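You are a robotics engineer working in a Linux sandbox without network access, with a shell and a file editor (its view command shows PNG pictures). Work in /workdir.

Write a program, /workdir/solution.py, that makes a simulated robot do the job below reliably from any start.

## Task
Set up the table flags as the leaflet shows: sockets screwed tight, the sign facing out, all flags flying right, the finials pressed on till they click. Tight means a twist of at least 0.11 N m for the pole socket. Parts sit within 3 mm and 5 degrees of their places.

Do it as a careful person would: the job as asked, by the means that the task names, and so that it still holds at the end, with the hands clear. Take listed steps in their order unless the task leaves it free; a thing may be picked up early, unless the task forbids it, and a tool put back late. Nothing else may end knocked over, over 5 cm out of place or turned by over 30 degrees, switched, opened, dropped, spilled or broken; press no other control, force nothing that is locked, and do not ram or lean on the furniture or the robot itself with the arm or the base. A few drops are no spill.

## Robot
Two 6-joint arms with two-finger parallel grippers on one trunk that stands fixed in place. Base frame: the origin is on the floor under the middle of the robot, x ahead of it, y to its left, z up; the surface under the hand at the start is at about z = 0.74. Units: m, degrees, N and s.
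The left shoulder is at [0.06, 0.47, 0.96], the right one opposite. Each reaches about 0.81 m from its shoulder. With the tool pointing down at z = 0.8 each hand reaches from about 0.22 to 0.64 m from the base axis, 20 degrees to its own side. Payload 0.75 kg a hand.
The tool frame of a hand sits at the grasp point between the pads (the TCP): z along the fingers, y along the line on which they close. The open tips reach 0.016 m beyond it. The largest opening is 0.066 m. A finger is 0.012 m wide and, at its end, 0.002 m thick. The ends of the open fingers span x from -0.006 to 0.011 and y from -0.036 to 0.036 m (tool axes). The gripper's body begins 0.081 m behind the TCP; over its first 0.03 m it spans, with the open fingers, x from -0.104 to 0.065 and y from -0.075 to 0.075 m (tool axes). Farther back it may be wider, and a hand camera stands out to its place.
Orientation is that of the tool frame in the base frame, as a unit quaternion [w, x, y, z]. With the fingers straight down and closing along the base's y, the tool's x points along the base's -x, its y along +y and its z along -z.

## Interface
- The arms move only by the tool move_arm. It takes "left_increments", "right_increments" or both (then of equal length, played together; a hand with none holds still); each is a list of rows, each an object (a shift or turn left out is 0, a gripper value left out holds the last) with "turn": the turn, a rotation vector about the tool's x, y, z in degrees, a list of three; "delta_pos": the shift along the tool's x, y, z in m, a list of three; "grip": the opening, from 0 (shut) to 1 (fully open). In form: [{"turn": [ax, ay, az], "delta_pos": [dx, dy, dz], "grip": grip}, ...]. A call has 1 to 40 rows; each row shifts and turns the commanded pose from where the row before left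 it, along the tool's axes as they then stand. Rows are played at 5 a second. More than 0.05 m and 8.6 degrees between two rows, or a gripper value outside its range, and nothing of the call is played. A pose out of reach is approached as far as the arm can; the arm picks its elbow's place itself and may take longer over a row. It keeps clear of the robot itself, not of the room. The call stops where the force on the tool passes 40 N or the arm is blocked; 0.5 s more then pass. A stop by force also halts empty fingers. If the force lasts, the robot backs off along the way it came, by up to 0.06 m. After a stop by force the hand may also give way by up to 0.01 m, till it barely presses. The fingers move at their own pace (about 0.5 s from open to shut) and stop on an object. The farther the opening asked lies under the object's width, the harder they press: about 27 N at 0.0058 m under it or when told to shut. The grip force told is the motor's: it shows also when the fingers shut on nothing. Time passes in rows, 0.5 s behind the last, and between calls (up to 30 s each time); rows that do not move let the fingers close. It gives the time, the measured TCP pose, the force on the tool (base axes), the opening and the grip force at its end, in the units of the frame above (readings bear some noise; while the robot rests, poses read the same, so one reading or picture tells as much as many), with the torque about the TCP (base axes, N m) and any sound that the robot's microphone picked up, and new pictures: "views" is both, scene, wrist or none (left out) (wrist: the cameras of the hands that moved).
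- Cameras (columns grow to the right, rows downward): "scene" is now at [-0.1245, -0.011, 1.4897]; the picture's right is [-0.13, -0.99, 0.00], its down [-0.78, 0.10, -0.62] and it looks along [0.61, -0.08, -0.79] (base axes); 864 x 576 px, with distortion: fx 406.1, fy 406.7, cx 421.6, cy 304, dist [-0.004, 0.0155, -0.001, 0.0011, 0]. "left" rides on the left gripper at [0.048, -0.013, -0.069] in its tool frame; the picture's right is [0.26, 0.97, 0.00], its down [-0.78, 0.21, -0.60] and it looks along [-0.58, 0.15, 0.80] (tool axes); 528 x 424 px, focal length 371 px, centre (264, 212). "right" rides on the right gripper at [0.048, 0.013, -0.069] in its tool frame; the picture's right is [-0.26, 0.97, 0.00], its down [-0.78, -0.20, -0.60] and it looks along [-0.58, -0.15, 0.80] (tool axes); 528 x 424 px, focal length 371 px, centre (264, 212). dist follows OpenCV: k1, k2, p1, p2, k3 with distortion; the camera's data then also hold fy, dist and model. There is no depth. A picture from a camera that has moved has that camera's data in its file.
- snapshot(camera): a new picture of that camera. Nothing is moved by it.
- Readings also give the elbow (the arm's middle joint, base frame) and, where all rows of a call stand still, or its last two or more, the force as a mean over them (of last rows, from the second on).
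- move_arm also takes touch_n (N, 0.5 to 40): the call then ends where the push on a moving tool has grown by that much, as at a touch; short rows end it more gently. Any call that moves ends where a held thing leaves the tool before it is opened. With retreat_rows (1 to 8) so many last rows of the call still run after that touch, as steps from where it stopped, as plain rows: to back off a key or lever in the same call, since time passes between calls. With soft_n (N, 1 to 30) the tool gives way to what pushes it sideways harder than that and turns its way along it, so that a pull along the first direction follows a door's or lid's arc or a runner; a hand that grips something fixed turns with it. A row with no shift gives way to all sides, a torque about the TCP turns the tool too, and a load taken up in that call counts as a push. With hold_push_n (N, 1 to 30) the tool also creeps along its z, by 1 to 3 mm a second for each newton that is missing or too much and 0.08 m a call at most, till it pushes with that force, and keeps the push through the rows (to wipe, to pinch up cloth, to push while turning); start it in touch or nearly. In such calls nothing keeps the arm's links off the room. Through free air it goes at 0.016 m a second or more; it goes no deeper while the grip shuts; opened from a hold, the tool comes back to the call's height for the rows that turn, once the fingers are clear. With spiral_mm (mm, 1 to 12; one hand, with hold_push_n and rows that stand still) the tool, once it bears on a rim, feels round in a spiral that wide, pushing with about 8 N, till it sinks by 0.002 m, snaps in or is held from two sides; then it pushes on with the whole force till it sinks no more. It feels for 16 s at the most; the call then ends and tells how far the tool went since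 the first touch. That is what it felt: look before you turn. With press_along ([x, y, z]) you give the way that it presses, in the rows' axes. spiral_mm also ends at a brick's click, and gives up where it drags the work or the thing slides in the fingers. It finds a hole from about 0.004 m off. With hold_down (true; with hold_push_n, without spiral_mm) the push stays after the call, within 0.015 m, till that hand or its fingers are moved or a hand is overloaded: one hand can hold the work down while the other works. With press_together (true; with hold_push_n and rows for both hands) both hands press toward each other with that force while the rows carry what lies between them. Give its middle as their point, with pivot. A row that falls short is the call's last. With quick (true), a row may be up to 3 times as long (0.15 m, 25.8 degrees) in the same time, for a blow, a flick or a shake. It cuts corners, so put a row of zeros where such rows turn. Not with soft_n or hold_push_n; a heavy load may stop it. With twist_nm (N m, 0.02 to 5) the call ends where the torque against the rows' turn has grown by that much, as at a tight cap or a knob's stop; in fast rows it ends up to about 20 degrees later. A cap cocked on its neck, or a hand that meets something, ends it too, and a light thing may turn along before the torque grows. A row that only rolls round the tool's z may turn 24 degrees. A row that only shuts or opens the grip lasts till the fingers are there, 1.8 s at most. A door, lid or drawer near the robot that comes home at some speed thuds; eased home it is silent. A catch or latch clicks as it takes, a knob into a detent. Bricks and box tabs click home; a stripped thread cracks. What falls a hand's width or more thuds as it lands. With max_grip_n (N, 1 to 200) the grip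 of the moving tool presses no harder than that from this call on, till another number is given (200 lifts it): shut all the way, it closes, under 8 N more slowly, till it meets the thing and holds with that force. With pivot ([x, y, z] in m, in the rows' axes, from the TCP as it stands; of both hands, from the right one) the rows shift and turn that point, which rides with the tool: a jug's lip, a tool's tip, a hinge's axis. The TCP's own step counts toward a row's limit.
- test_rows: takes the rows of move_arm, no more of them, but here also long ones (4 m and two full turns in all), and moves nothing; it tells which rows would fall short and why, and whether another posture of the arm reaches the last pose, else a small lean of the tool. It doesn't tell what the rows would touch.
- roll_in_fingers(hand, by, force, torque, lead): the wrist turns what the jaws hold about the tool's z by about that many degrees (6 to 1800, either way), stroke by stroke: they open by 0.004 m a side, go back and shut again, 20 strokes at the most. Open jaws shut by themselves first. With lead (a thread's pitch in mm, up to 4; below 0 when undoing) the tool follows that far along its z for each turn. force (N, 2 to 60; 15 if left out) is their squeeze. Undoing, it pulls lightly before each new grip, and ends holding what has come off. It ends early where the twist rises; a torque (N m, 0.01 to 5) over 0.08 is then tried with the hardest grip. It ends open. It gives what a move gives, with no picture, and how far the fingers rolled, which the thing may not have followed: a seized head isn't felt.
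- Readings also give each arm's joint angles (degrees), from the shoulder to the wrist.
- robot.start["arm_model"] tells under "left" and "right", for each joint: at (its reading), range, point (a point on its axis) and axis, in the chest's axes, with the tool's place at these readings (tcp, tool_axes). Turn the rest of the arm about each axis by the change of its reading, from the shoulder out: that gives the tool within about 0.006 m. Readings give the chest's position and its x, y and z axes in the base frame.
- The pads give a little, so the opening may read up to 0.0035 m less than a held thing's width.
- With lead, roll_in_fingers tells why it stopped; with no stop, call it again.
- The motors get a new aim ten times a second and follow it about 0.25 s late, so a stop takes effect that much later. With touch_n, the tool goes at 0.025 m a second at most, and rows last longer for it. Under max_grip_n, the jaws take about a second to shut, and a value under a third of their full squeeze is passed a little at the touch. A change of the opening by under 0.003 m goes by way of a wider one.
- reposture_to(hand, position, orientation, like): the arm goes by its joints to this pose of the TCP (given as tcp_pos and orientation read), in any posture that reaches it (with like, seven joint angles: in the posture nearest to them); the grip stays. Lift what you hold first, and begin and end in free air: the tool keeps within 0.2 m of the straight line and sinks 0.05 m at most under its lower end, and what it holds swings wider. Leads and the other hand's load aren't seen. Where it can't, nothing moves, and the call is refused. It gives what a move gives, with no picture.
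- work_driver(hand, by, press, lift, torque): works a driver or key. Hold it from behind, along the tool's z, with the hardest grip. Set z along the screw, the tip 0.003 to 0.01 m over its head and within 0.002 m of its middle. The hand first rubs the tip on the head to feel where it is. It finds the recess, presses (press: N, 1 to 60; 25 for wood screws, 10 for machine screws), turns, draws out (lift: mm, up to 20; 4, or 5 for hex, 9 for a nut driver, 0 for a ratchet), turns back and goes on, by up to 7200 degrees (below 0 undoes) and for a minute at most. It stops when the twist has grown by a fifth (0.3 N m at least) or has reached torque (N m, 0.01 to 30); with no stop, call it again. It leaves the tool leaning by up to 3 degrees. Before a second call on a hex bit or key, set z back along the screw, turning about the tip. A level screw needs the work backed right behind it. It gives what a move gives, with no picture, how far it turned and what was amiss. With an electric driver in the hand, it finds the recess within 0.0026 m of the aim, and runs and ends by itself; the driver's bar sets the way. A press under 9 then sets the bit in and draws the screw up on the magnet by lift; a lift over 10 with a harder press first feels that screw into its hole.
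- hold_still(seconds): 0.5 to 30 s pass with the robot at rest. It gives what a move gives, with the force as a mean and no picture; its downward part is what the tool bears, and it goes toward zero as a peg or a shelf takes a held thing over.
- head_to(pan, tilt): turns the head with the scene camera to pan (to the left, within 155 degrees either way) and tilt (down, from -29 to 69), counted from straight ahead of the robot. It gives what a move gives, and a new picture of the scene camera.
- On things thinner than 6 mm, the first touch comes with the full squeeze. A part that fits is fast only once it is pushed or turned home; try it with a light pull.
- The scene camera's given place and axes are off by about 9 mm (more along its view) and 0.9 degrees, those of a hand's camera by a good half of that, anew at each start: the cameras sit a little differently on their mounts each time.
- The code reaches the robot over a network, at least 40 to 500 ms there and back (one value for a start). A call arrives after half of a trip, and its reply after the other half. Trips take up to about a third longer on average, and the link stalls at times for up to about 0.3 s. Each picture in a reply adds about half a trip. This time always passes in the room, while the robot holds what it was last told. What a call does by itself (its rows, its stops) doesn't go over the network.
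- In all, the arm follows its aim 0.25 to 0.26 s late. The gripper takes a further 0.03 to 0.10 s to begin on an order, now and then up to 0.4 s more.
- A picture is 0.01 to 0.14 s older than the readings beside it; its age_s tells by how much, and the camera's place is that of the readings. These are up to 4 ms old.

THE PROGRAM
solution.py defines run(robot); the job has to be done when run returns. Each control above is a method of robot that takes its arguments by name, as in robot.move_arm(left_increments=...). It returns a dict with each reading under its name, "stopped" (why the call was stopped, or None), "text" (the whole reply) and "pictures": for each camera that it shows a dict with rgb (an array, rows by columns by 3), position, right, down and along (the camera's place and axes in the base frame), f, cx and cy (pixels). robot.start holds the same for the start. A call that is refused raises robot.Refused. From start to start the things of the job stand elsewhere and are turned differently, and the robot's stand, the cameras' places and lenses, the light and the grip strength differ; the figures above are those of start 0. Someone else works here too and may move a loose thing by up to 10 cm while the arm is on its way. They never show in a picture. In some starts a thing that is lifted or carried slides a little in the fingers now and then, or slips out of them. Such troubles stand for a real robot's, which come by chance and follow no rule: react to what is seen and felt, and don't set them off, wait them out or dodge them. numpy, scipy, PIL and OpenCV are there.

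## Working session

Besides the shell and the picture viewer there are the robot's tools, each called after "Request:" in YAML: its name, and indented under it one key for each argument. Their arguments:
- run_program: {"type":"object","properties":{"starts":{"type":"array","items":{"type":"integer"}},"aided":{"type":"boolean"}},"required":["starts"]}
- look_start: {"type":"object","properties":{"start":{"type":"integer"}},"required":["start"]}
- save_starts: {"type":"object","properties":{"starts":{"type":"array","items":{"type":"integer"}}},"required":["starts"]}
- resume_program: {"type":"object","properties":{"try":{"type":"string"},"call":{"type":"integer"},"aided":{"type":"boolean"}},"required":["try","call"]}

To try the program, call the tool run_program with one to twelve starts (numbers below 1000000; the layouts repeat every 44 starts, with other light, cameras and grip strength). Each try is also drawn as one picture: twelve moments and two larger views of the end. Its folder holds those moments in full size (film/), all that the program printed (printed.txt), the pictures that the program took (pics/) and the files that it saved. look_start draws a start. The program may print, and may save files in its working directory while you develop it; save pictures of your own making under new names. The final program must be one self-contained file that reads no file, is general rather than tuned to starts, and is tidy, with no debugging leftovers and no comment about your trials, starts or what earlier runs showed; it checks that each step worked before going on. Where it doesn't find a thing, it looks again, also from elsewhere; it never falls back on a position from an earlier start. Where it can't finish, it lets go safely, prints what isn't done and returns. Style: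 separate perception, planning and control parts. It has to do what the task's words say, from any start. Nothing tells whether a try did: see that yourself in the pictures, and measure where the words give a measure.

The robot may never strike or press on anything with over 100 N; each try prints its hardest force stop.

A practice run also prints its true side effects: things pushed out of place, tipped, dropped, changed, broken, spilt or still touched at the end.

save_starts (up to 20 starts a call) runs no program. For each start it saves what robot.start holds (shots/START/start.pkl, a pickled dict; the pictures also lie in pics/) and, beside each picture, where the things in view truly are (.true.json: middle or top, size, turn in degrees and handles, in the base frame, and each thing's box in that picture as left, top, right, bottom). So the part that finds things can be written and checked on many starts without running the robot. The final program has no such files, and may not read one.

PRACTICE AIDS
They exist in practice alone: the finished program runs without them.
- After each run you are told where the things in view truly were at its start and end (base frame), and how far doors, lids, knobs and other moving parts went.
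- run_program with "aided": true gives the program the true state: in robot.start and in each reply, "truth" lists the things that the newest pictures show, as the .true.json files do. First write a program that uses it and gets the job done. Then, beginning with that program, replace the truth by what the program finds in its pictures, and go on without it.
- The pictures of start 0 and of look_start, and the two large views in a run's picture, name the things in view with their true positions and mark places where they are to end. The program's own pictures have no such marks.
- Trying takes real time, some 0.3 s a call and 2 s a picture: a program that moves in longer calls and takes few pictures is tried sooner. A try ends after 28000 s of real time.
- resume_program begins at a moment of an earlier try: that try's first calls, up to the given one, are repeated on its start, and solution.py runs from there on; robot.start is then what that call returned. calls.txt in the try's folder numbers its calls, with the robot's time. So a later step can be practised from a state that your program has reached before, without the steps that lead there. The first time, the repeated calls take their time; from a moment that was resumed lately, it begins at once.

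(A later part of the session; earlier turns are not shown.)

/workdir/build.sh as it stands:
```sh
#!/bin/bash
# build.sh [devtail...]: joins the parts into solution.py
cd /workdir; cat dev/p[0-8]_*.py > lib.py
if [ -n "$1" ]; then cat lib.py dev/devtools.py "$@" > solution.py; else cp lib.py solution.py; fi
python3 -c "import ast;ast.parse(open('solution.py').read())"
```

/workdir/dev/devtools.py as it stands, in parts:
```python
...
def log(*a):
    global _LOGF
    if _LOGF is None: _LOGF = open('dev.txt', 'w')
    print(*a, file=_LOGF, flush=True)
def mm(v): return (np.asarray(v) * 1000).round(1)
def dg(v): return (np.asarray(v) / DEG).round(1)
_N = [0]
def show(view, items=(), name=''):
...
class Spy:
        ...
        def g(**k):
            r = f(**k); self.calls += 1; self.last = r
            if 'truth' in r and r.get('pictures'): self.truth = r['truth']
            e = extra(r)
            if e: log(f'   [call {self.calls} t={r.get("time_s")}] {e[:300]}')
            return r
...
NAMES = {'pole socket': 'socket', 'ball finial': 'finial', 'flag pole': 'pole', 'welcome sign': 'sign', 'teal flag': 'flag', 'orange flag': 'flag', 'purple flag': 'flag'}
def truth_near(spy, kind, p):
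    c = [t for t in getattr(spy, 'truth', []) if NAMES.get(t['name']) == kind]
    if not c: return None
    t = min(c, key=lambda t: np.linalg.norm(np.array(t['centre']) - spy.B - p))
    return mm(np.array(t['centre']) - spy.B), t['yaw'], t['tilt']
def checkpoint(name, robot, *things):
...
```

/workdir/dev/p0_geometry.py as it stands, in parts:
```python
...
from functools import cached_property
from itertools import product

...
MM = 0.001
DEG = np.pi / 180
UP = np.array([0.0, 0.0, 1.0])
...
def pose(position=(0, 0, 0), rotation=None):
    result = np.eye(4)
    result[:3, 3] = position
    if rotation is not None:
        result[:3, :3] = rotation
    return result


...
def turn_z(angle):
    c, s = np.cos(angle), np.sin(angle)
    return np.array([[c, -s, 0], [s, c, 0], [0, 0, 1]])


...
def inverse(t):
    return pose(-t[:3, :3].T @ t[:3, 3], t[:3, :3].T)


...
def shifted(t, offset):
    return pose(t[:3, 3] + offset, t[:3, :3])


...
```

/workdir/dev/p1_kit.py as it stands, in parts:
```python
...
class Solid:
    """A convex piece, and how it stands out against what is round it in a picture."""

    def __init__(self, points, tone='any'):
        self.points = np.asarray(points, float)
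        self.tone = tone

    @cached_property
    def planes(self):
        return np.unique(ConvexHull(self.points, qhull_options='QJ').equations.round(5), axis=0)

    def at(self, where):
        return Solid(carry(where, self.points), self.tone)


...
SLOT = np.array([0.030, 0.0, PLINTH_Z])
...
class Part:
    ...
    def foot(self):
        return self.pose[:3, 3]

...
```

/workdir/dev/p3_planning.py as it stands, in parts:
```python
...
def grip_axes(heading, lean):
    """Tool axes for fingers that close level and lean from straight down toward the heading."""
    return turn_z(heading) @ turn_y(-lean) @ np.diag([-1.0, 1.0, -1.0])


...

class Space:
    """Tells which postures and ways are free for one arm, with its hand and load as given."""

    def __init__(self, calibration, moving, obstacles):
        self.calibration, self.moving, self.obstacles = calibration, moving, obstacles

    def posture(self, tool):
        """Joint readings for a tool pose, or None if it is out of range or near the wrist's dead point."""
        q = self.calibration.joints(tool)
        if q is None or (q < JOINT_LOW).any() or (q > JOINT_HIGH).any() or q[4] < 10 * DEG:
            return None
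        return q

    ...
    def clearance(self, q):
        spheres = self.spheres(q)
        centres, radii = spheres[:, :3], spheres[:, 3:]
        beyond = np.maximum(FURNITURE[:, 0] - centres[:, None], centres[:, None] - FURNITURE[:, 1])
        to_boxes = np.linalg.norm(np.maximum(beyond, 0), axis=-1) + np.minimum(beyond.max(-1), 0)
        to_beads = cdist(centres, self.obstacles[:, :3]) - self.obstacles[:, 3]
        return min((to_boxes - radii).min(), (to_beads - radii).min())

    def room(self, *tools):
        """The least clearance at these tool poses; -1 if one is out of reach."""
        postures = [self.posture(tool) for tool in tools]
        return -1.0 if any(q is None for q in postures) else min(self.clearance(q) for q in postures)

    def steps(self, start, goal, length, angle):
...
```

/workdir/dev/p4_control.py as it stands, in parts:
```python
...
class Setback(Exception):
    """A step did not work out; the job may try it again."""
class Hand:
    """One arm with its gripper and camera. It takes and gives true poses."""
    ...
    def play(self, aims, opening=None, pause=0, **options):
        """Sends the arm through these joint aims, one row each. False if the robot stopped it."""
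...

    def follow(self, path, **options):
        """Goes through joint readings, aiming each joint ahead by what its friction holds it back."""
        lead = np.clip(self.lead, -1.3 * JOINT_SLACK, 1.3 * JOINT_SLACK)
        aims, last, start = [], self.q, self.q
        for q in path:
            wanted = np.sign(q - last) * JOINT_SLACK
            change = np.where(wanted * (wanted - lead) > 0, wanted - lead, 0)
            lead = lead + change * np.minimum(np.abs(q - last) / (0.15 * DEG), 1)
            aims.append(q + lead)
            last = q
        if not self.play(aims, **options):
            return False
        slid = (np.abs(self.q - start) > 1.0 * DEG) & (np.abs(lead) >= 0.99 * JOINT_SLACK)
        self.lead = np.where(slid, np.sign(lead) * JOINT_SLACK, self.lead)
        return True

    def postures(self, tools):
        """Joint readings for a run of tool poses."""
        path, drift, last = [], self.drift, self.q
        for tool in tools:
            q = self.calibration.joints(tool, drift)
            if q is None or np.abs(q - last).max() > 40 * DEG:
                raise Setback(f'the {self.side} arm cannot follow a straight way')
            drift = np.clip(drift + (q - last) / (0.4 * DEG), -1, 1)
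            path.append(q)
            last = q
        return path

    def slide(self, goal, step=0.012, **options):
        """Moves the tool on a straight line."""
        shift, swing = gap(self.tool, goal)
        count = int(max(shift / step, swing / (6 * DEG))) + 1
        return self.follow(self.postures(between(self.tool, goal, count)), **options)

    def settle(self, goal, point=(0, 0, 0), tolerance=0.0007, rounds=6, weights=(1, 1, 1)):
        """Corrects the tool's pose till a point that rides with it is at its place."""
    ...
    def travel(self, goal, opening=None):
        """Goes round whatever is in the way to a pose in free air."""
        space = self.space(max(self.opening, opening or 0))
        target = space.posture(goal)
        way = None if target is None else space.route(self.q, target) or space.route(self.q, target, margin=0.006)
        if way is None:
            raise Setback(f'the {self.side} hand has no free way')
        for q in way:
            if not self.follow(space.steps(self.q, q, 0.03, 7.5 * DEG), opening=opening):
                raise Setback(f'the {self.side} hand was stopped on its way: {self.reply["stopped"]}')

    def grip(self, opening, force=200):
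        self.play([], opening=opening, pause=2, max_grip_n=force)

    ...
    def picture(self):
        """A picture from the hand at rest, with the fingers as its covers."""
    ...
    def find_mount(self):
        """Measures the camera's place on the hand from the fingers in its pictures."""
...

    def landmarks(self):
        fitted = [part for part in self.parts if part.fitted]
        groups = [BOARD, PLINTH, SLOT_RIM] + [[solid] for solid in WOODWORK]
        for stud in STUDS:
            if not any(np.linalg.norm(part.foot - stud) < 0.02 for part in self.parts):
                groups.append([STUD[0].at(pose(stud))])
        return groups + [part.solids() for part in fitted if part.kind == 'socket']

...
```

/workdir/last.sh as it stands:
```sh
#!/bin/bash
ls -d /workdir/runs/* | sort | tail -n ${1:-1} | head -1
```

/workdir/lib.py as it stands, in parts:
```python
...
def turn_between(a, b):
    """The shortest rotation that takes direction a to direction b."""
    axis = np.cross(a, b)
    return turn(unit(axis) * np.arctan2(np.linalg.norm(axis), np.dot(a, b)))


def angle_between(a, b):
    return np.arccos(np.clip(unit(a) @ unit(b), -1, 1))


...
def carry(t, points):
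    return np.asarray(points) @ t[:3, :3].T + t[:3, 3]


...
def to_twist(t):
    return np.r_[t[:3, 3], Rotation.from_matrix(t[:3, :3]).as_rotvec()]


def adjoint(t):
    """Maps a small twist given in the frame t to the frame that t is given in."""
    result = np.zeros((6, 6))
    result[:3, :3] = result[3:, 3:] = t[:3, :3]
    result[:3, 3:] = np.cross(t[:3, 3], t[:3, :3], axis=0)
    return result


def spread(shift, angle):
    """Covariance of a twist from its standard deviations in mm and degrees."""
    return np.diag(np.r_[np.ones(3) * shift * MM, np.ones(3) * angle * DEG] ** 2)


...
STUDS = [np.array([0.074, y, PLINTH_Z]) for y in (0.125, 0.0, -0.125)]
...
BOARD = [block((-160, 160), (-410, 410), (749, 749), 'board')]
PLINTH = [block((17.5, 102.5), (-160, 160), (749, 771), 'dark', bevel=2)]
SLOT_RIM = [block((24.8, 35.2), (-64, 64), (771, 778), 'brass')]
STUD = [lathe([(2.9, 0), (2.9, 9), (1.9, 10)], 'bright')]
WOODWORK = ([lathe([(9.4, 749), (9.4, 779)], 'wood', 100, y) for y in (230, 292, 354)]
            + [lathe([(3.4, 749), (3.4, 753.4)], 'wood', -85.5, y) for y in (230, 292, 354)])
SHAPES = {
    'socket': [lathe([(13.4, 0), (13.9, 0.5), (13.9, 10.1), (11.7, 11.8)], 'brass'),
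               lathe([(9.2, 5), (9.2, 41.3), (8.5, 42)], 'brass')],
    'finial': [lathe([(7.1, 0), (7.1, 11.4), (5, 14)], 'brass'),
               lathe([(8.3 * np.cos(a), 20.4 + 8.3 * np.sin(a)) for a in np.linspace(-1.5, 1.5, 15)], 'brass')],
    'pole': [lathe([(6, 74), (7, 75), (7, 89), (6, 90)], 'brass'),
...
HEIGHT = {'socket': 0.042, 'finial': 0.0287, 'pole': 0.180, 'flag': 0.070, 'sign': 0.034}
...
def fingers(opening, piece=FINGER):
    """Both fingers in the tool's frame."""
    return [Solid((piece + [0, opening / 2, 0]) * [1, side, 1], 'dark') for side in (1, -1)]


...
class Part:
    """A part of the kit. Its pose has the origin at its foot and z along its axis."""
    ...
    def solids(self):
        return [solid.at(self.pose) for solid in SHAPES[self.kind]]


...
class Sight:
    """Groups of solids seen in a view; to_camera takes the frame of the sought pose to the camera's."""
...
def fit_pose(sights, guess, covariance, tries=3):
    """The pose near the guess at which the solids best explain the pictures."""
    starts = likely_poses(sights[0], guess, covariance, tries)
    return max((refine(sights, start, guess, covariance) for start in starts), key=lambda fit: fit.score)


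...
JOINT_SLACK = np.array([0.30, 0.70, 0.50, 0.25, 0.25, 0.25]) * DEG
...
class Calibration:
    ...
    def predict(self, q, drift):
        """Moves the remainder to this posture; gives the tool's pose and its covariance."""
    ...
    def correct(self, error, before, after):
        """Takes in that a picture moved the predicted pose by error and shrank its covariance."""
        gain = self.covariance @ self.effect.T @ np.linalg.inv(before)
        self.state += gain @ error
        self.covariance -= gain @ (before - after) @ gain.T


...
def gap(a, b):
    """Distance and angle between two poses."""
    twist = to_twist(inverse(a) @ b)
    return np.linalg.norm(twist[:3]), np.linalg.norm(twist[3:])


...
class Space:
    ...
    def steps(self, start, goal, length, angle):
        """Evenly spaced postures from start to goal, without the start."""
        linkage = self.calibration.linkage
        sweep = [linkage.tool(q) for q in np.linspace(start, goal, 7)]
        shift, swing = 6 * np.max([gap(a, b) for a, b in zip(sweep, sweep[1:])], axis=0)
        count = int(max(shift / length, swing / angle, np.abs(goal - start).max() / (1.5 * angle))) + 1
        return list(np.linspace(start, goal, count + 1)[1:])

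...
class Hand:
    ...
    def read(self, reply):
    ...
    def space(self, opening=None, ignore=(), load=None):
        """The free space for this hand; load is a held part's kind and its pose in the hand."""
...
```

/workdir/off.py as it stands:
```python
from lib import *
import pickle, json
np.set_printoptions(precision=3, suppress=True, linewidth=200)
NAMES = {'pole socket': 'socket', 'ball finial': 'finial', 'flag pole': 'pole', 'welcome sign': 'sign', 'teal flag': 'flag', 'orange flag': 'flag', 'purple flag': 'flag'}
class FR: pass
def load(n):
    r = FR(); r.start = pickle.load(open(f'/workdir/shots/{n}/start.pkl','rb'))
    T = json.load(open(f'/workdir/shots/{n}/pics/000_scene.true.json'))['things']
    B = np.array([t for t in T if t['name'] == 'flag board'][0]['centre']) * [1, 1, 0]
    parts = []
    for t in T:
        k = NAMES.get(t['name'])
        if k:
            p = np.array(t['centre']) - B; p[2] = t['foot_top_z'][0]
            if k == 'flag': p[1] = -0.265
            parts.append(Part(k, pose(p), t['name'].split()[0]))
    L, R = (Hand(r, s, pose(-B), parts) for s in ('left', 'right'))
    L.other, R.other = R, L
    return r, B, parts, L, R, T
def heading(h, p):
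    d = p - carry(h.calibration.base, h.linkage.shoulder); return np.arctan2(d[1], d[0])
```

```bash
cd /workdir; cat $(./last.sh)/dev.txt | cut -c1-250
```

```text
stroke 0 0.05 turned 79.9 [-0.4  0.6 -1.2] 0.14 0.16 [-10.7  11.1   2.5] 0.0183 (array([ 74., 125., 792.]), 89.0, 0)
stroke 1 0.05 turned 70.0 [ 0.2  0.5 -1.4] -0.06 0.15 [-6.7  6.2  0.4] 0.0183 (array([ 74., 125., 792.]), 19.0, 0)
   [call 104 t=171.3] stopped in row 3 (left hand): the torque grew by the amount asked; the commanded pose is now the measured one
stroke 2 0.03 turned 2.2 [1.7 0.4 1.7] 0.01 -0.15 [ 5.  -3.6  1.4] 0.0181 (array([ 74., 125., 792.]), 17.0, 0)
stroke 3 0.05 turned 30.0 [ 0.1  0.4 -0.9] -0.09 0.18 [-9.1  7.7  2.6] 0.0178 (array([ 74., 125., 792.]), -11.0, 0)
   [call 118 t=194.4] stopped in row 10 (left hand): the torque grew by the amount asked; the commanded pose is now the measured one
stroke 4 0.08 turned 17.4 [ 1.5 -0.6  2.3] 0.02 -0.11 [ 5.2 -3.5  0.6] 0.0181 (array([ 74., 125., 792.]), -25.0, 0)
   [call 123 t=204.8] stopped in row 14 (left hand): the torque grew by the amount asked; the commanded pose is now the measured one
stroke 5 0.11 turned 25.4 [-0.6  0.8 -0.8] 0.09 -0.13 [ 5.  -3.6  1.8] 0.0179 (array([ 75., 125., 792.]), -31.0, 0)
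stroke 6 0.15 turned 29.3 [ 0.1 -0.8 -0.5] 0.13 0.31 [-10.1   7.6   2.6] 0.0181 (array([ 75., 125., 792.]), -33.0, 0)
stroke 7 0.2 turned 29.6 [-0.  -0.5  0.1] 0.11 0.34 [-9.2  7.6  1.4] 0.0181 (array([ 75., 126., 792.]), -35.0, 0)
stroke 8 0.3 turned 29.2 [-0.4 -0.4 -0.4] 0.19 0.35 [-7.6  6.4  2.5] 0.0182 (array([ 75., 126., 792.]), -35.0, 0)
l look 1 open sup 0.85 n 370 innov [ 0.4 -1.1 -1. ] [-0.   0.1 -0.1] sd [0.2 0.3 0.3] tcp [ 73.8 125.7 845.2]
(array([ 75., 126., 792.]), -35.0, 0) 145
```

```bash
cd /workdir
cat > t.py <<'EOF'
from off import *
rows=[]
for n in range(44):
    r,B,parts,L,R,T=load(n)
    d=lambda h,p: np.linalg.norm((p-carry(h.calibration.base,h.linkage.shoulder))[:2])
    rows.append((n,B[0],B[1],*[d(L,s) for s in STUDS],*[d(R,s) for s in STUDS]))
for r in sorted(rows,key=lambda r:(round(r[1],2),r[2])): print('%2d B %.3f %.3f  L %.2f %.2f %.2f  R %.2f %.2f %.2f'%r)
EOF
python3 t.py | awk '{printf "%s%s", $0, (NR%2?"   |   ":"\n")}'
```

```text
10 B 0.338 0.000  L 0.49 0.59 0.69  R 0.69 0.59 0.49   |   21 B 0.388 -0.150  L 0.64 0.74 0.85  R 0.60 0.51 0.45
 9 B 0.388 -0.100  L 0.60 0.70 0.80  R 0.64 0.55 0.47   |   25 B 0.388 -0.100  L 0.60 0.70 0.80  R 0.64 0.55 0.47
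35 B 0.388 -0.100  L 0.60 0.70 0.80  R 0.64 0.55 0.47   |   36 B 0.388 -0.100  L 0.60 0.70 0.80  R 0.64 0.55 0.47
15 B 0.388 -0.050  L 0.56 0.66 0.76  R 0.68 0.58 0.50   |    7 B 0.388 0.000  L 0.53 0.62 0.72  R 0.72 0.62 0.53
18 B 0.388 0.000  L 0.53 0.62 0.72  R 0.72 0.62 0.53   |    2 B 0.388 0.050  L 0.50 0.58 0.68  R 0.76 0.66 0.56
23 B 0.388 0.050  L 0.50 0.58 0.68  R 0.76 0.66 0.56   |    0 B 0.438 -0.150  L 0.67 0.77 0.87  R 0.63 0.55 0.49
11 B 0.438 -0.150  L 0.67 0.77 0.87  R 0.63 0.55 0.49   |   13 B 0.438 -0.150  L 0.67 0.77 0.87  R 0.63 0.55 0.49
16 B 0.438 -0.150  L 0.67 0.77 0.87  R 0.63 0.55 0.49   |   17 B 0.438 -0.150  L 0.67 0.77 0.87  R 0.63 0.55 0.49
19 B 0.438 -0.100  L 0.63 0.73 0.83  R 0.67 0.58 0.51   |   31 B 0.438 -0.100  L 0.63 0.73 0.83  R 0.67 0.58 0.51
32 B 0.438 -0.100  L 0.63 0.73 0.83  R 0.67 0.58 0.51   |   12 B 0.438 -0.050  L 0.60 0.69 0.79  R 0.71 0.62 0.54
22 B 0.438 -0.050  L 0.60 0.69 0.79  R 0.71 0.62 0.54   |   28 B 0.438 -0.050  L 0.60 0.69 0.79  R 0.71 0.62 0.54
30 B 0.438 -0.050  L 0.60 0.69 0.79  R 0.71 0.62 0.54   |   37 B 0.438 -0.050  L 0.60 0.69 0.79  R 0.71 0.62 0.54
41 B 0.438 -0.050  L 0.60 0.69 0.79  R 0.71 0.62 0.54   |    1 B 0.438 0.000  L 0.57 0.65 0.75  R 0.75 0.65 0.57
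 4 B 0.438 0.000  L 0.57 0.65 0.75  R 0.75 0.65 0.57   |   20 B 0.438 0.000  L 0.57 0.65 0.75  R 0.75 0.65 0.57
34 B 0.438 0.000  L 0.57 0.65 0.75  R 0.75 0.65 0.57   |    3 B 0.438 0.050  L 0.54 0.62 0.71  R 0.79 0.69 0.60
26 B 0.438 0.050  L 0.54 0.62 0.71  R 0.79 0.69 0.60   |   38 B 0.438 0.050  L 0.54 0.62 0.71  R 0.79 0.69 0.60
 5 B 0.488 -0.150  L 0.71 0.80 0.90  R 0.67 0.60 0.54   |   43 B 0.488 -0.100  L 0.67 0.76 0.86  R 0.71 0.62 0.56
 6 B 0.488 -0.050  L 0.64 0.72 0.82  R 0.74 0.65 0.58   |   24 B 0.488 -0.050  L 0.64 0.72 0.82  R 0.74 0.65 0.58
14 B 0.488 0.000  L 0.61 0.69 0.78  R 0.78 0.69 0.61   |   27 B 0.488 0.000  L 0.61 0.69 0.78  R 0.78 0.69 0.61
29 B 0.488 0.000  L 0.61 0.69 0.78  R 0.78 0.69 0.61   |   33 B 0.488 0.000  L 0.61 0.69 0.78  R 0.78 0.69 0.61
39 B 0.488 0.000  L 0.61 0.69 0.78  R 0.78 0.69 0.61   |   40 B 0.488 0.000  L 0.61 0.69 0.78  R 0.78 0.69 0.61
 8 B 0.538 -0.050  L 0.68 0.76 0.85  R 0.78 0.69 0.63   |   42 B 0.538 -0.050  L 0.68 0.76 0.85  R 0.78 0.69 0.63
```

```bash
cd /workdir && python3 - <<'EOF'
s=open('dev/p1_kit.py').read()
s=s.replace('''    def __init__(self, points, tone='any'):
        self.points = np.asarray(points, float)
        self.tone = tone

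    @cached_property
    def planes(self):
        return np.unique(ConvexHull(self.points, qhull_options='QJ').equations.round(5), axis=0)

    def at(self, where):
        return Solid(carry(where, self.points), self.tone)
''','''    def __init__(self, points, tone='any', origin=None):
        self.points, self.tone, self.origin = np.asarray(points, float), tone, origin

    @cached_property
    def planes(self):
        if self.origin:
            return self.origin[0].planes @ inverse(self.origin[1])
        return np.unique(ConvexHull(self.points, qhull_options='QJ').equations.round(4), axis=0)

    def at(self, where):
        return Solid(carry(where, self.points), self.tone, (self, where))
''')
open('dev/p1_kit.py','w').write(s)
s=open('dev/p3_planning.py').read()
s=s.replace('''    def room(self, *tools):
        """The least clearance at these tool poses; -1 if one is out of reach."""
        postures = [self.posture(tool) for tool in tools]
        return -1.0 if any(q is None for q in postures) else min(self.clearance(q) for q in postures)
''','''    def easiest(self, choices):
        """Of several runs of tool poses, the one with the most ease and room: (cost, run)."""
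        rated = []
        for run in choices:
            postures = list(takewhile(lambda q: q is not None, map(self.posture, run)))
            if len(postures) == len(run):
                rated.append((max(map(strain, postures)), postures, run))
        best = np.inf, None
        for cost, postures, run in sorted(rated, key=lambda entry: entry[0]):
            if cost < best[0]:
                cost += crowding(min(map(self.clearance, postures)))
                best = min(best, (cost, run), key=lambda entry: entry[0])
        return best
''')
s=s.replace('''class Space:
''','''def strain(q):
    """Grows near the arm's full stretch, the wrist's dead point and the joints' ends."""
    beyond = np.array([(55 * DEG - q[2]) / 20, (30 * DEG - q[4]) / 15, (q[4] - 95 * DEG) / 20, (abs(q[3]) - 90 * DEG) / 50,
                       (abs(q[5]) - 120 * DEG) / 35, (q[2] - 145 * DEG) / 15]) / DEG
    return np.sum(np.maximum(beyond, 0) ** 2) + 0.05 * (q[3] ** 2 + q[5] ** 2)


def crowding(clearance):
    return np.inf if clearance < 0.001 else 3 * max(0, 1 - clearance / 0.012) ** 2


class Space:
''')
open('dev/p3_planning.py','w').write(s)
s=open('dev/p0_geometry.py').read()
s=s.replace("from itertools import product","from itertools import product, takewhile")
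open('dev/p0_geometry.py','w').write(s)
EOF
cat > dev/p3z_grasps.py <<'EOF'


ROUND = ('socket', 'finial', 'pole')
PAD = np.array([0.003, 0.0, 0.006])
STAND_OFF = 0.045
OPENING = {'socket': 0.040, 'finial': 0.036, 'pole': 0.030, 'flag': 0.034, 'sign': 0.024}


@dataclass(eq=False)
class Grasp:
    """A way to hold a part: the part's pose in the tool's frame, and how much it is disliked."""
    in_hand: np.ndarray
    cost: float


def grasp(height, lean, cost=0.0, heading=0, aside=0):
    """The pads meet at this height on the part; lengths in mm, angles in degrees and in the part's axes."""
    axes = grip_axes(heading * DEG, lean * DEG)
    return Grasp(inverse(pose(np.array([0, aside, height]) * MM - axes @ PAD, axes)), cost)


FITTING_GRASPS = {
    'socket': [grasp(29, lean, (lean / 50) ** 2) for lean in (0, 10, 20, 30, 40, 50, 60, 70)],
    'finial': [grasp(20.4, lean, ((lean - 35) / 40) ** 2) for lean in (10, 20, 30, 40, 50, 60, 70, 80, 90)],
    'pole': [grasp(52, lean, ((lean - 50) / 30) ** 2) for lean in (50, 60, 70)],
    'flag': ([grasp(height, lean, ((lean - 50) / 40) ** 2 + (off / 60) ** 4, -90 + off)
              for height, lean in ((35, 50), (35, 60), (45, 70), (52, 80)) for off in range(-50, 51, 10)]
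             + [grasp(60, lean, 0.5, 90) for lean in (10, 20, 30)]),
    'sign': [grasp(24, lean, (lean / 50) ** 2 + (aside / 50) ** 2, 90 * side, -aside * side)
             for lean in (0, 15, 30, 45) for side in (1, -1) for aside in (0, 20, 40)],
}
PASSING_GRASPS = dict(FITTING_GRASPS,
                      pole=[grasp(height, lean, ((lean - 50) / 40) ** 2) for height in (125, 150) for lean in (30, 45, 60, 75, 90)],
                      flag=[grasp(60, lean, 0.0, 90) for lean in (0, 10, 20, 30)])


def tool_poses(kind, where, in_hand, spin=False):
    """The tool's poses, with the fingers closing level, that hold a part at this pose."""
    spins = np.arange(0, 360, 10) * DEG if spin or kind in ROUND else [0.0]
    tools = [where @ pose(rotation=turn_z(angle)) @ inverse(in_hand) for angle in spins]
    return [tool for tool in tools if abs(tool[2, 1]) < 0.09]


def backed(tool, distance=STAND_OFF):
    return tool @ pose([0, 0, -distance])


def visit(space, kind, where, rise, in_hand, spin=False):
    """The easiest way to take or leave a part that goes straight up by rise: (cost, tool pose)."""
    cost, run = space.easiest([tool, backed(tool), shifted(tool, rise * UP)]
                              for tool in tool_poses(kind, where, in_hand, spin))
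    return cost, run and run[0]
EOF
sed -i 's/cat dev\/p\[0-8\]_\*.py/cat $(LC_ALL=C ls dev\/p[0-8]*.py)/' build.sh; ./build.sh; cat > t.py <<'EOF'
from off import *
import time,sys
def best(h,kind,where,rise,grasps,ignore):
    sp=h.space(OPENING[kind],ignore=ignore+[h.other])
    return np.array([visit(sp,kind,where,rise,g.in_hand)[0]+g.cost/2 for g in grasps])
def f(c): 
    k=np.argmin(c); return '%4.1f@%-2d'%(c[k],k) if np.isfinite(c[k]) else '   -   '
for n in (10,21,9,15,7,2,0,19,12,1,3,5,43,6,14,8):
    r,B,parts,L,R,T=load(n); t0=time.time()
    socks=[p for p in parts if p.kind=='socket']; poles=sorted([p for p in parts if p.kind=='pole'],key=lambda p:p.foot[1]); flags=[p for p in parts if p.kind=='flag']
    for p,s in zip(socks,STUDS): p.pose=pose(s)
    sign=[p for p in parts if p.kind=='sign'][0]
    o='%2d %.3f %5.2f sign'%(n,B[0],B[1])
    for h in (L,R): o+=' '+f(best(h,'sign',sign.pose,.03,FITTING_GRASPS['sign'],[sign])+best(h,'sign',pose(SLOT),.03,FITTING_GRASPS['sign'],[sign]))
    sign.pose=pose(SLOT); o+=' |pole pick'
    for p in poles: o+=' '+f(best(L,'pole',p.pose,.04,FITTING_GRASPS['pole'],[p]))
    o+=' put'
    for s in STUDS:
        a,b=(best(h,'pole',pose(s+.012*UP),.045,FITTING_GRASPS['pole'],poles) for h in (L,R)); o+=' '+('L'+f(a) if a.min()<b.min() else 'R'+f(b))
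    for p,s in zip(poles,STUDS): p.pose=pose(s+.012*UP)
    o+=' |flag'
    G=FITTING_GRASPS['flag']
    pk=[best(R,'flag',p.pose,.02,G,[p]) for p in flags]
    o+=' '+' '.join(f(c) for c in pk)+' put'
    for s,p in zip(STUDS,poles):
        a,b=(best(h,'flag',pose(s+.102*UP),.1,G,[p]) for h in (L,R)); o+=' L'+f(a)+'R'+f(b)
    print(o,'%.0fs'%(time.time()-t0))
EOF
python3 t.py
```

```text
10 0.338  0.00 sign  0.7@4   0.6@0  |pole pick  0.4@0   1.0@0   0.7@0  put R 0.1@0  R 0.2@0  L 0.1@0  |flag  0.3@44  0.7@8   0.3@44 put L 0.2@4 R   -    L 0.2@3 R 0.3@46 L 0.2@7 R 0.3@44 1s
21 0.388 -0.15 sign  2.5@23  0.6@0  |pole pick  0.2@0   0.3@0   0.3@0  put L 0.2@0  R 0.3@0  R 0.4@0  |flag  0.4@44  0.8@8   0.4@44 put L 0.1@6 R 0.8@46 L 1.0@32R 0.3@44 L   -   R 0.3@44 1s
 9 0.388 -0.10 sign  1.9@21  0.6@0  |pole pick  0.2@0   0.4@0   0.3@0  put R 0.2@0  L 0.1@0  R 0.3@0  |flag  0.4@44  0.7@8   0.4@44 put L 0.2@6 R   -    L 0.2@7 R 0.3@46 L   -   R 0.3@44 1s
15 0.388 -0.05 sign  1.2@15  0.6@0  |pole pick  0.3@0   0.5@0   0.4@0  put R 0.1@0  L 0.2@0  R 0.3@0  |flag  0.3@44  0.6@8   0.4@44 put L 0.2@6 R   -    L 0.1@7 R 0.4@46 L 1.5@43R 0.3@44 1s
 7 0.388  0.00 sign  0.8@9   0.9@6  |pole pick  0.3@0   0.8@0   0.5@0  put R 0.2@0  R 0.2@0  L 0.2@0  |flag  0.3@44  0.5@8   0.3@44 put L 0.2@5 R   -    L 0.2@7 R 2.6@46 L 0.8@21R 0.3@45 1s
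 2 0.388  0.05 sign  0.6@3   1.2@7  |pole pick  0.4@0   1.0@0   0.5@0  put L 0.3@0  R 0.2@0  L 0.1@0  |flag  0.3@44  0.5@8   0.3@44 put L 0.2@4 R   -    L 0.2@3 R   -    L 0.1@7 R 0.3@46 1s
 0 0.438 -0.15 sign    -     0.6@0  |pole pick  0.2@0   0.3@0   0.2@0  put L 0.2@0  R 0.2@0  R 0.3@0  |flag  0.4@44  0.5@8   0.4@44 put L 0.1@7 R   -    L 1.9@32R 0.3@46 L   -   R 0.3@44 1s
19 0.438 -0.10 sign  2.1@22  0.6@0  |pole pick  0.2@0   0.3@0   0.3@0  put R 0.2@0  R 0.2@0  R 0.3@0  |flag  0.4@44  0.5@8   0.4@44 put L 0.1@7 R   -    L 1.2@21R 0.7@46 L   -   R 0.3@9  1s
12 0.438 -0.05 sign  1.5@16  0.9@6  |pole pick  0.2@0   0.4@0   0.3@0  put R 0.1@0  L 0.1@0  R 0.2@0  |flag  0.4@44  0.5@8   0.4@44 put L 0.2@7 R   -    L 0.2@7 R   -    L   -   R 0.4@46 1s
 1 0.438  0.00 sign  1.1@10  1.2@7  |pole pick  0.3@0   0.6@0   0.3@0  put L 0.2@0  R 0.2@0  R 0.2@0  |flag  0.3@44  0.4@8   0.3@44 put L 0.2@6 R   -    L 0.1@7 R   -    L 1.5@32R 0.4@46 1s
 3 0.438  0.05 sign  0.9@9   1.6@13 |pole pick  0.3@0   0.7@0   0.3@0  put L 0.2@0  R 0.1@0  L 0.1@0  |flag  0.3@44  0.4@8   0.3@44 put L 0.2@6 R   -    L 0.1@7 R   -    L 0.4@9 R 1.6@46 1s
 5 0.488 -0.15 sign    -     0.6@0  |pole pick  0.2@0   0.2@0   0.2@0  put L 0.1@0  R 0.2@0  R 0.2@0  |flag  0.4@44  0.4@8   0.4@44 put L 0.2@18R   -    L   -   R 1.0@32 L   -   R 0.3@9  1s
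43 0.488 -0.10 sign    -     0.9@6  |pole pick  0.2@0   0.3@0   0.2@0  put R 0.1@0  R 0.2@0  R 0.2@0  |flag  0.4@44  0.4@8   0.4@44 put L 0.1@7 R   -    L 2.3@32R   -    L   -   R 0.3@9  1s
 6 0.488 -0.05 sign  2.3@22  1.3@7  |pole pick  0.2@0   0.3@0   0.2@0  put L 0.2@0  R 0.2@0  R 0.2@0  |flag  0.4@44  0.4@8   0.4@44 put L 0.1@7 R   -    L 1.5@9 R   -    L   -   R 0.5@21 1s
14 0.488  0.00 sign  1.6@16  1.7@13 |pole pick  0.2@0   0.4@0   0.2@0  put L 0.2@0  R 0.1@0  R 0.2@0  |flag  0.3@44  0.4@8   0.3@44 put L 0.2@7 R   -    L 0.4@7 R   -    L 2.8@43R 2.3@43 1s
 8 0.538 -0.05 sign    -     2.2@18 |pole pick  0.2@0   0.2@0   0.2@0  put L 0.1@0  R 0.1@0  R 0.2@0  |flag  0.4@44  0.6@8   0.4@44 put L 0.1@8 R   -    L 2.6@21R   -    L   -   R 1.6@43 0s
```

```bash
cd /workdir && python3 - <<'EOF'
s=open('dev/p4_control.py').read()
a=s.index("    def follow(self"); b=s.index("    def postures(self")
s=s[:a]+'''    def follow(self, path, push=None, **options):
        """Goes through joint readings, aiming each joint ahead by what friction and a push hold it back."""
        lead = np.clip(self.lead, -1.3 * JOINT_SLACK, 1.3 * JOINT_SLACK)
        aims, last = [], self.q
        for q in path:
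            wanted = np.sign(q - last) * JOINT_SLACK
            change = np.where(wanted * (wanted - lead) > 0, wanted - lead, 0)
            lead = lead + change * np.minimum(np.abs(q - last) / (0.15 * DEG), 1)
            aims.append(q + lead)
            last = q
        return self.play(aims, **options)

'''+s[b:]
s=s.replace('''        for q in way:
            if not self.follow(space.steps(self.q, q, 0.03, 7.5 * DEG), opening=opening):
                raise Setback(f'the {self.side} hand was stopped on its way: {self.reply["stopped"]}')
''','''        for q in way:
            start = self.q
            if not self.follow(space.steps(start, q, 0.03, 7.5 * DEG), opening=opening):
                raise Setback(f'the {self.side} hand was stopped on its way: {self.reply["stopped"]}')
            self.lead = np.where(np.abs(q - start) > 2 * DEG, np.sign(q - start) * JOINT_SLACK, self.lead)
''')
a=s.index("    def landmarks(self")
s=s[:a]+'''    def landmarks(self, with_board):
        groups = [PLINTH, SLOT_RIM] + [part.solids() for part in self.parts if part.fitted and part.kind == 'socket']
        groups += [[STUD[0].at(pose(stud))] for stud in STUDS
                   if not any(np.linalg.norm(part.foot - stud) < 0.03 for part in self.parts)]
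        return groups + ([BOARD] + [[solid] for solid in WOODWORK] if with_board else [])

    def look(self, with_board=False):
        """Takes a picture, and measures in it how the load sits and where the hand is by the plinth."""
        view = self.picture()
        if self.load:
            self.measure_load(view)
            view.covers += [solid.at(inverse(self.mount) @ self.in_hand) for solid in SHAPES[self.load.kind]]
        tool, view.doubt = self.calibration.predict(self.q, self.drift)
        fit = fit_pose([Sight(view, self.landmarks(with_board), inverse(self.mount))], inverse(tool),
                       adjoint(tool) @ view.doubt @ adjoint(tool).T)
        view.fit = fit
        if fit.support > 0.45 and fit.points > 40:
            back = adjoint(inverse(tool))
            before, view.doubt = view.doubt, back @ fit.covariance @ back.T
            self.calibration.correct(to_twist(inverse(tool) @ inverse(fit.pose)), before, view.doubt)
        view.pose = self.tool @ self.mount
        if self.load:
            self.load.pose = self.tool @ self.in_hand
        return view

    def measure_load(self, view):
        """Finds the held part between the fingers."""
        pad = self.in_hand.copy()
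        lever = adjoint(inverse(self.in_hand) @ pose(PAD))
        doubt = lever @ spread(np.array([2.0, 0.8, 2.0]), np.array([1.5, 3, 1.5])) @ lever.T
        fit = fit_pose([Sight(view, [SHAPES[self.load.kind]], inverse(self.mount))], self.in_hand, doubt)
        view.load_fit = fit
        if fit.support > 0.4:
            self.in_hand = fit.pose

    def locate(self, view, part, doubt):
        """Refits a part in one of this hand's pictures; False if it is not where it was thought to be."""
        lever = adjoint(inverse(part.pose) @ self.tool)
        fit = fit_pose([Sight(view, [SHAPES[part.kind]], inverse(view.pose))], part.pose,
                       doubt + lever @ view.doubt @ lever.T)
        view.part_fit = fit
        if fit.support < 0.4 or fit.points < 12:
            return False
        part.pose = fit.pose
        return True
'''
s=s.replace("        pad = self.in_hand.copy()\n","")
open('dev/p4_control.py','w').write(s)
EOF
cat > dev/p5_skills.py <<'EOF'


WIDTH = {'socket': 0.0184, 'finial': 0.0166, 'pole': 0.008, 'flag': 0.014, 'sign': 0.004}


def take(hand, part, hold, rise, giver=None):
    """Grips a part as planned and lifts it by rise."""
    space = hand.space(OPENING[part.kind], ignore=[part])
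    tool = visit(space, part.kind, part.pose, rise, hold.in_hand)[1]
    if tool is None:
        raise Setback(f'the {hand.side} hand cannot reach the {part.kind}')
    on_part = inverse(part.pose) @ tool
    hand.travel(backed(tool), OPENING[part.kind])
    for distance, doubt in ((0.018, 4.0), (0.0, 1.0)):
        if not hand.locate(hand.look(), part, spread(np.array([doubt, doubt, 1]), 1.0)):
            raise Setback(f'the {part.kind} is not where it was')
        goal = backed(part.pose @ on_part, distance)
        hand.slide(goal)
        hand.settle(goal, PAD, tolerance=0.0012, rounds=3)
    hand.grip(0)
    if abs(hand.opening - WIDTH[part.kind]) > 0.0035:
        raise Setback(f'the fingers missed the {part.kind}')
    hand.load, hand.in_hand = part, inverse(hand.tool) @ part.pose
    if giver:
        let_go(giver)
    if rise:
        hand.slide(shifted(hand.tool, rise * UP), step=0.006)
    hand.look()


def let_go(hand):
    """Opens the fingers and draws them back."""
    part, hand.load = hand.load, None
    hand.grip(OPENING[part.kind])
    hand.slide(backed(hand.tool))


def bring(hand, where, ignore=()):
    """Carries the load to a pose in free air."""
    part = hand.load
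    upright = pose(hand.in_hand[:3, 3], hand.in_hand[:3, :3])
    space = hand.space(OPENING[part.kind], ignore=ignore)
    hand.travel(where)


def aligned(hand, where):
    """The tool's pose that has the load at this pose; a round part keeps its own heading."""
    held = hand.tool @ hand.in_hand
    if hand.load.kind in ROUND:
        where = pose(where[:3, 3], turn_between(held[:3, 2], where[:3, 2]) @ held[:3, :3])
    return where @ inverse(hand.in_hand)
EOF
cat > dev/xbase.py <<'EOF'
_look = Hand.look
def look(h, with_board=False):
    t0 = h.tool; v = _look(h, with_board); e = to_twist(inverse(t0) @ h.tool)
    s = f'{h.side[0]} look {_N[0] + 1} c{h.robot.calls} sup {v.fit.support:.2f}/{v.fit.points} inn {mm(e[:3])} {dg(np.linalg.norm(e[3:]))}'
    items = [(h.landmarks(with_board), inverse(v.pose), (255, 0, 0))]
    cov = v.covers
    if h.load:
        f = v.load_fit; c = centre(h.load)
        s += f' held {f.support:.2f}/{f.points} pad {mm(carry(inverse(h.in_hand), PAD))} c {mm(c)} tilt {dg(angle_between(h.load.axis, UP))} T {truth_near(h.robot, h.load.kind, c)}'
        v.covers = cov[:4]
        items.append(([SHAPES[h.load.kind]], inverse(h.mount) @ h.in_hand, (0, 255, 0)))
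    log(s); show(v, items, h.load.kind if h.load else ''); v.covers = cov; v.items = items
    return v
Hand.look = look
_locate = Hand.locate
def locate(h, v, part, doubt):
    p0 = centre(part); ok = _locate(h, v, part, doubt); f = v.part_fit; c = centre(part)
    log(f'    locate {part.kind} {f.support:.2f}/{f.points} moved {mm(c - p0)} c {mm(c)} tilt {dg(angle_between(part.axis, UP))} T {truth_near(h.robot, part.kind, c)}')
    _N[0] -= 1; cov = v.covers; v.covers = cov[:4]
    show(v, v.items + [([SHAPES[part.kind]], inverse(v.pose) @ f.pose, (0, 255, 255))], h.load.kind if h.load else ''); v.covers = cov
    return ok
Hand.locate = locate
def centre(p): return carry(p.pose, [0, -0.0525 if p.kind == 'flag' else 0, HEIGHT[p.kind] / 2])
def setup(robot):
    robot = Spy(robot)
    T = robot.start['truth']
    B = robot.B = np.array([t for t in T if t['name'] == 'flag board'][0]['centre']) * [1, 1, 0]
    parts = []
    for t in T:
        k = NAMES.get(t['name'])
        if k:
            p = np.array(t['centre']) - B; p[2] = t['foot_top_z'][0]
            if k == 'flag': p[1] = -0.265
            parts.append(Part(k, pose(p), t['name'].split()[0]))
    L, R = (Hand(robot, s, pose(-B), parts) for s in ('left', 'right'))
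    L.other, R.other = R, L
    for h in (L, R):
        h.home = pose(np.array([0.30, -0.40 * h.linkage.sign, 1.08]) - B, grip_axes(h.linkage.sign * 0.3, 0))
        h.travel(h.home)
        f = h.find_mount(); log(h.side, 'mount', f.support)
    for h in (L, R):
        S = STUDS[0 if h is L else 2]
        for lean, d, dh in ((15, .13, 0), (30, .08, .5 * h.linkage.sign)):
            sp = h.space()
            c, run = sp.easiest([pose(S + [-back, -h.linkage.sign * back, d], grip_axes(heading(h, S) + dh, lean * DEG))] for back in (0.03, 0.06, 0.1))
            h.travel(run[0]); h.look(True)
        h.travel(h.home)
    return robot, parts, L, R
def heading(h, p):
    d = p - carry(h.calibration.base, h.linkage.shoulder); return np.arctan2(d[1], d[0])
def refind(h, part):
    h.load = None; h.grip(0.04); h.slide(backed(h.tool)); h.travel(h.home); h.robot.snapshot(camera='scene')
    c = [np.array(t['centre']) - h.robot.B for t in h.robot.truth if NAMES.get(t['name']) == part.kind]
    c = max(c, key=lambda c: min(np.linalg.norm((c - centre(p))[:2]) for p in h.parts)); log('MOVED to', c)
    part.pose = pose([c[0], c[1], c[2] - HEIGHT[part.kind] / 2])
def xtake(h, part, hold, rise, giver=None):
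    for k in range(3):
        try: return take(h, part, hold, rise, giver)
        except Setback as e:
            log('SETBACK', e)
            if part.kind not in ('socket', 'finial') or k == 2: raise
            refind(h, part)
def about(centre, angle): return pose(centre) @ pose(rotation=turn_z(angle)) @ pose(-np.asarray(centre))
def choose(hands, part, rise0, where, rise1, ignore=()):
    best = (np.inf,)
    for h in hands:
        sp = h.space(OPENING[part.kind], ignore=[part, h.other, *ignore])
        for k, g in enumerate(FITTING_GRASPS[part.kind]):
            c = visit(sp, part.kind, part.pose, rise0, g.in_hand)[0] + visit(sp, part.kind, where, rise1, g.in_hand)[0] + g.cost
            if c < best[0]: best = (c, h, g, k)
    log('choose', part.kind, best[0], best[1].side, best[3])
    return best[1:3]
def hover(h, where, rise, ignore=()):
    part = h.load; h.load = None
    sp = h.space(OPENING[part.kind], ignore=[part, *ignore]); h.load = part
    tool = visit(sp, part.kind, where, rise, h.in_hand)[1]
    h.travel(shifted(tool, rise * UP))
def line_up(h, where, target=None, rounds=3):
    for k in range(rounds):
        v = h.look()
        if target: h.locate(v, target, spread(np.array([1, 1, .5]), 1.0))
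        goal = aligned(h, where() if callable(where) else where)
        miss = carry(goal, h.in_hand[:3, 3]) - h.load.foot
        log('    miss', mm(miss), dg(gap(goal, h.tool)[1]))
        if np.linalg.norm(miss * [1, 1, .4]) < 0.0008 and gap(goal, h.tool)[1] < 1.5 * DEG: break
        h.settle(goal, h.in_hand[:3, 3], weights=(1, 1, .4), rounds=5)
    return goal
EOF
cat > dev/x4.py <<'EOF'
def strokes(h, part):
    sp = h.space(0.028, ignore=[part]); best = None
    for lean in (0, 10, 20, 30, 40, 50):
        g = grasp(28, lean); hd0 = heading(h, part.foot) / DEG
        ok = []
        for d in range(-80, 81, 5):
            t = pose(part.foot, turn_z((hd0 + d) * DEG)) @ inverse(g.in_hand)
            ok.append(sp.easiest([[t]])[0] < 2.5)
        a = b = 16
        if not ok[16]: continue
        while a > 0 and ok[a - 1]: a -= 1
        while b < 32 and ok[b + 1]: b += 1
        log('   lean', lean, (a - 16) * 5, (b - 16) * 5)
        if best is None or b - a > best[0] + 1: best = (b - a, g, hd0, (a - 16) * 5, (b - 16) * 5)
    return best[1:]
def screw(h, part, S):
    part.pose = pose(S + 0.003 * UP)
    g, hd0, lo, hi = strokes(h, part)
    at = lambda d: pose(part.foot, turn_z((hd0 + d) * DEG)) @ inverse(g.in_hand)
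    def ang():
        y = h.tool[:3, 1]; return (np.arctan2(-y[0], y[1]) / DEG - hd0 + 180) % 360 - 180
    def sweep(b, step, **o):
        a = ang(); return h.follow(h.postures([at(x) for x in np.linspace(a, b, int(abs(b - a) / step) + 2)[1:]]), **o)
    h.grip(0.030); h.slide(at(ang())); sweep(0, 7); h.look()
    total = 0; seated = 0
    for k in range(30):
        a, b, step, tw = (hi, lo, 6, 0.08) if not seated else (15, -15, 2, 0.11)
        h.grip(0.028); sweep(a, 7.5); h.settle(at(a), PAD, tolerance=0.0012, rounds=3)
        h.grip(0)
        ok = sweep(b, step, twist_nm=tw, views='wrist')
        total += a - ang()
        pl = [t for t in h.robot.truth if t['name'] == 'flag plinth']
        log('stroke', k, ok, 'total %.0f' % total, mm((at(ang()) - h.tool)[:3, 3]), h.reply[h.side + '_ft_torque'][2], truth_near(h.robot, 'socket', S), pl and (mm(pl[0]['centre'] - h.robot.B)[:2], pl[0]['yaw']))
        part.pose = pose(S + max(0.003 - total / 360000, 0) * UP)
        if total > 1040 or (not ok and total > 900) or seated: seated += 1
        if seated > 4: break
    h.grip(0.035); h.slide(backed(h.tool)); part.fitted = True; h.look()
def run(robot):
    robot, parts, L, R = setup(robot)
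    checkpoint('setup', robot, parts, L, R)
    for S in STUDS[:2]:
        part = min([p for p in parts if p.kind == 'socket' and not p.fitted], key=lambda p: p.foot[1])
        h, g = choose([L], part, 0.03, pose(S + 0.003 * UP), 0.025)
        xtake(h, part, g, 0.03)
        hover(h, pose(S + 0.003 * UP), 0.025)
        goal = line_up(h, pose(S + 0.014 * UP))
        h.slide(shifted(goal, -0.014 * UP), step=0.003); h.look(); log('on stud', mm(part.foot - S))
        h.load = None
        checkpoint('on%d' % (S[1] * 1000), robot, parts, L, R)
        screw(h, part, S)
        checkpoint('tight%d' % (S[1] * 1000), robot, parts, L, R)
EOF
sed -i 's/return mm(np.array(t\[.centre.\]) - spy.B), t\[.yaw.\], t\[.tilt.\]/return "%s %d %d" % (mm(np.array(t["centre"]) - spy.B).astype(int), t["yaw"], t["tilt"])/' dev/devtools.py
./build.sh dev/xbase.py dev/x4.py
```

```text
(no output)
```

Request:
run_program:
  starts: [6]
  aided: true

```text
start 6: the program ran to its end; ended at 575 s after 386 calls; force stops 0; side effects: none; picture: runs/016_start6/film.png
truly, at the start (base frame, m): flag pole middle [0.588, 0.18, 0.839], turned -90.0 degrees; teal flag middle [0.438, -0.367, 0.784], turned -90.0 degrees; flag pole middle [0.588, 0.242, 0.839], turned -90.0 degrees; orange flag middle [0.588, -0.368, 0.784], turned -90.0 degrees; flag pole middle [0.588, 0.304, 0.839], turned -90.0 degrees; purple flag middle [0.513, -0.368, 0.784], turned -90.0 degrees; welcome sign middle [0.403, -0.13, 0.766], turned -90.0 degrees; pole socket middle [0.461, 0.188, 0.77], turned 39.0 degrees; ball finial middle [0.33, 0.169, 0.763], turned 132.0 degrees; pole socket middle [0.503, 0.263, 0.77], turned 42.0 degrees; ball finial middle [0.443, 0.232, 0.763],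 turned -23.0 degrees; pole socket middle [0.519, 0.317, 0.77], turned -113.0 degrees; ball finial middle [0.434, 0.29, 0.763], turned 32.0 degrees; flag board middle [0.488, -0.05, 0.759], turned -90.0 degrees; flag plinth middle [0.548, -0.05, 0.765], turned -90.0 degrees
truly, at the end (base frame, m): flag pole middle [0.588, 0.18, 0.839], turned -90.0 degrees; teal flag middle [0.438, -0.367, 0.784], turned -90.0 degrees; flag pole middle [0.588, 0.242, 0.839], turned -90.0 degrees; orange flag middle [0.588, -0.368, 0.784], turned -90.0 degrees; flag pole middle [0.588, 0.304, 0.839], turned -90.0 degrees; purple flag middle [0.513, -0.368, 0.784], turned -90.0 degrees; welcome sign middle [0.403, -0.13, 0.766], turned -90.0 degrees; ball finial middle [0.33, 0.169, 0.763], turned 132.0 degrees; pole socket middle [0.561, -0.046, 0.792], turned -76.0 degrees; ball finial middle [0.443, 0.232, 0.763], turned -23.0 degrees; pole socket middle [0.519, 0.317, 0.77], turned -113.0 degrees; ball finial middle [0.434, 0.29, 0.763], turned 32.0 degrees; flag plinth middle [0.547, -0.046, 0.765], turned -89.0 degrees; flag board middle [0.488, -0.05, 0.759], turned -90.0 degrees; flag leaflet middle [0.813, -0.055, 0.873], turned -88.0 degrees
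```

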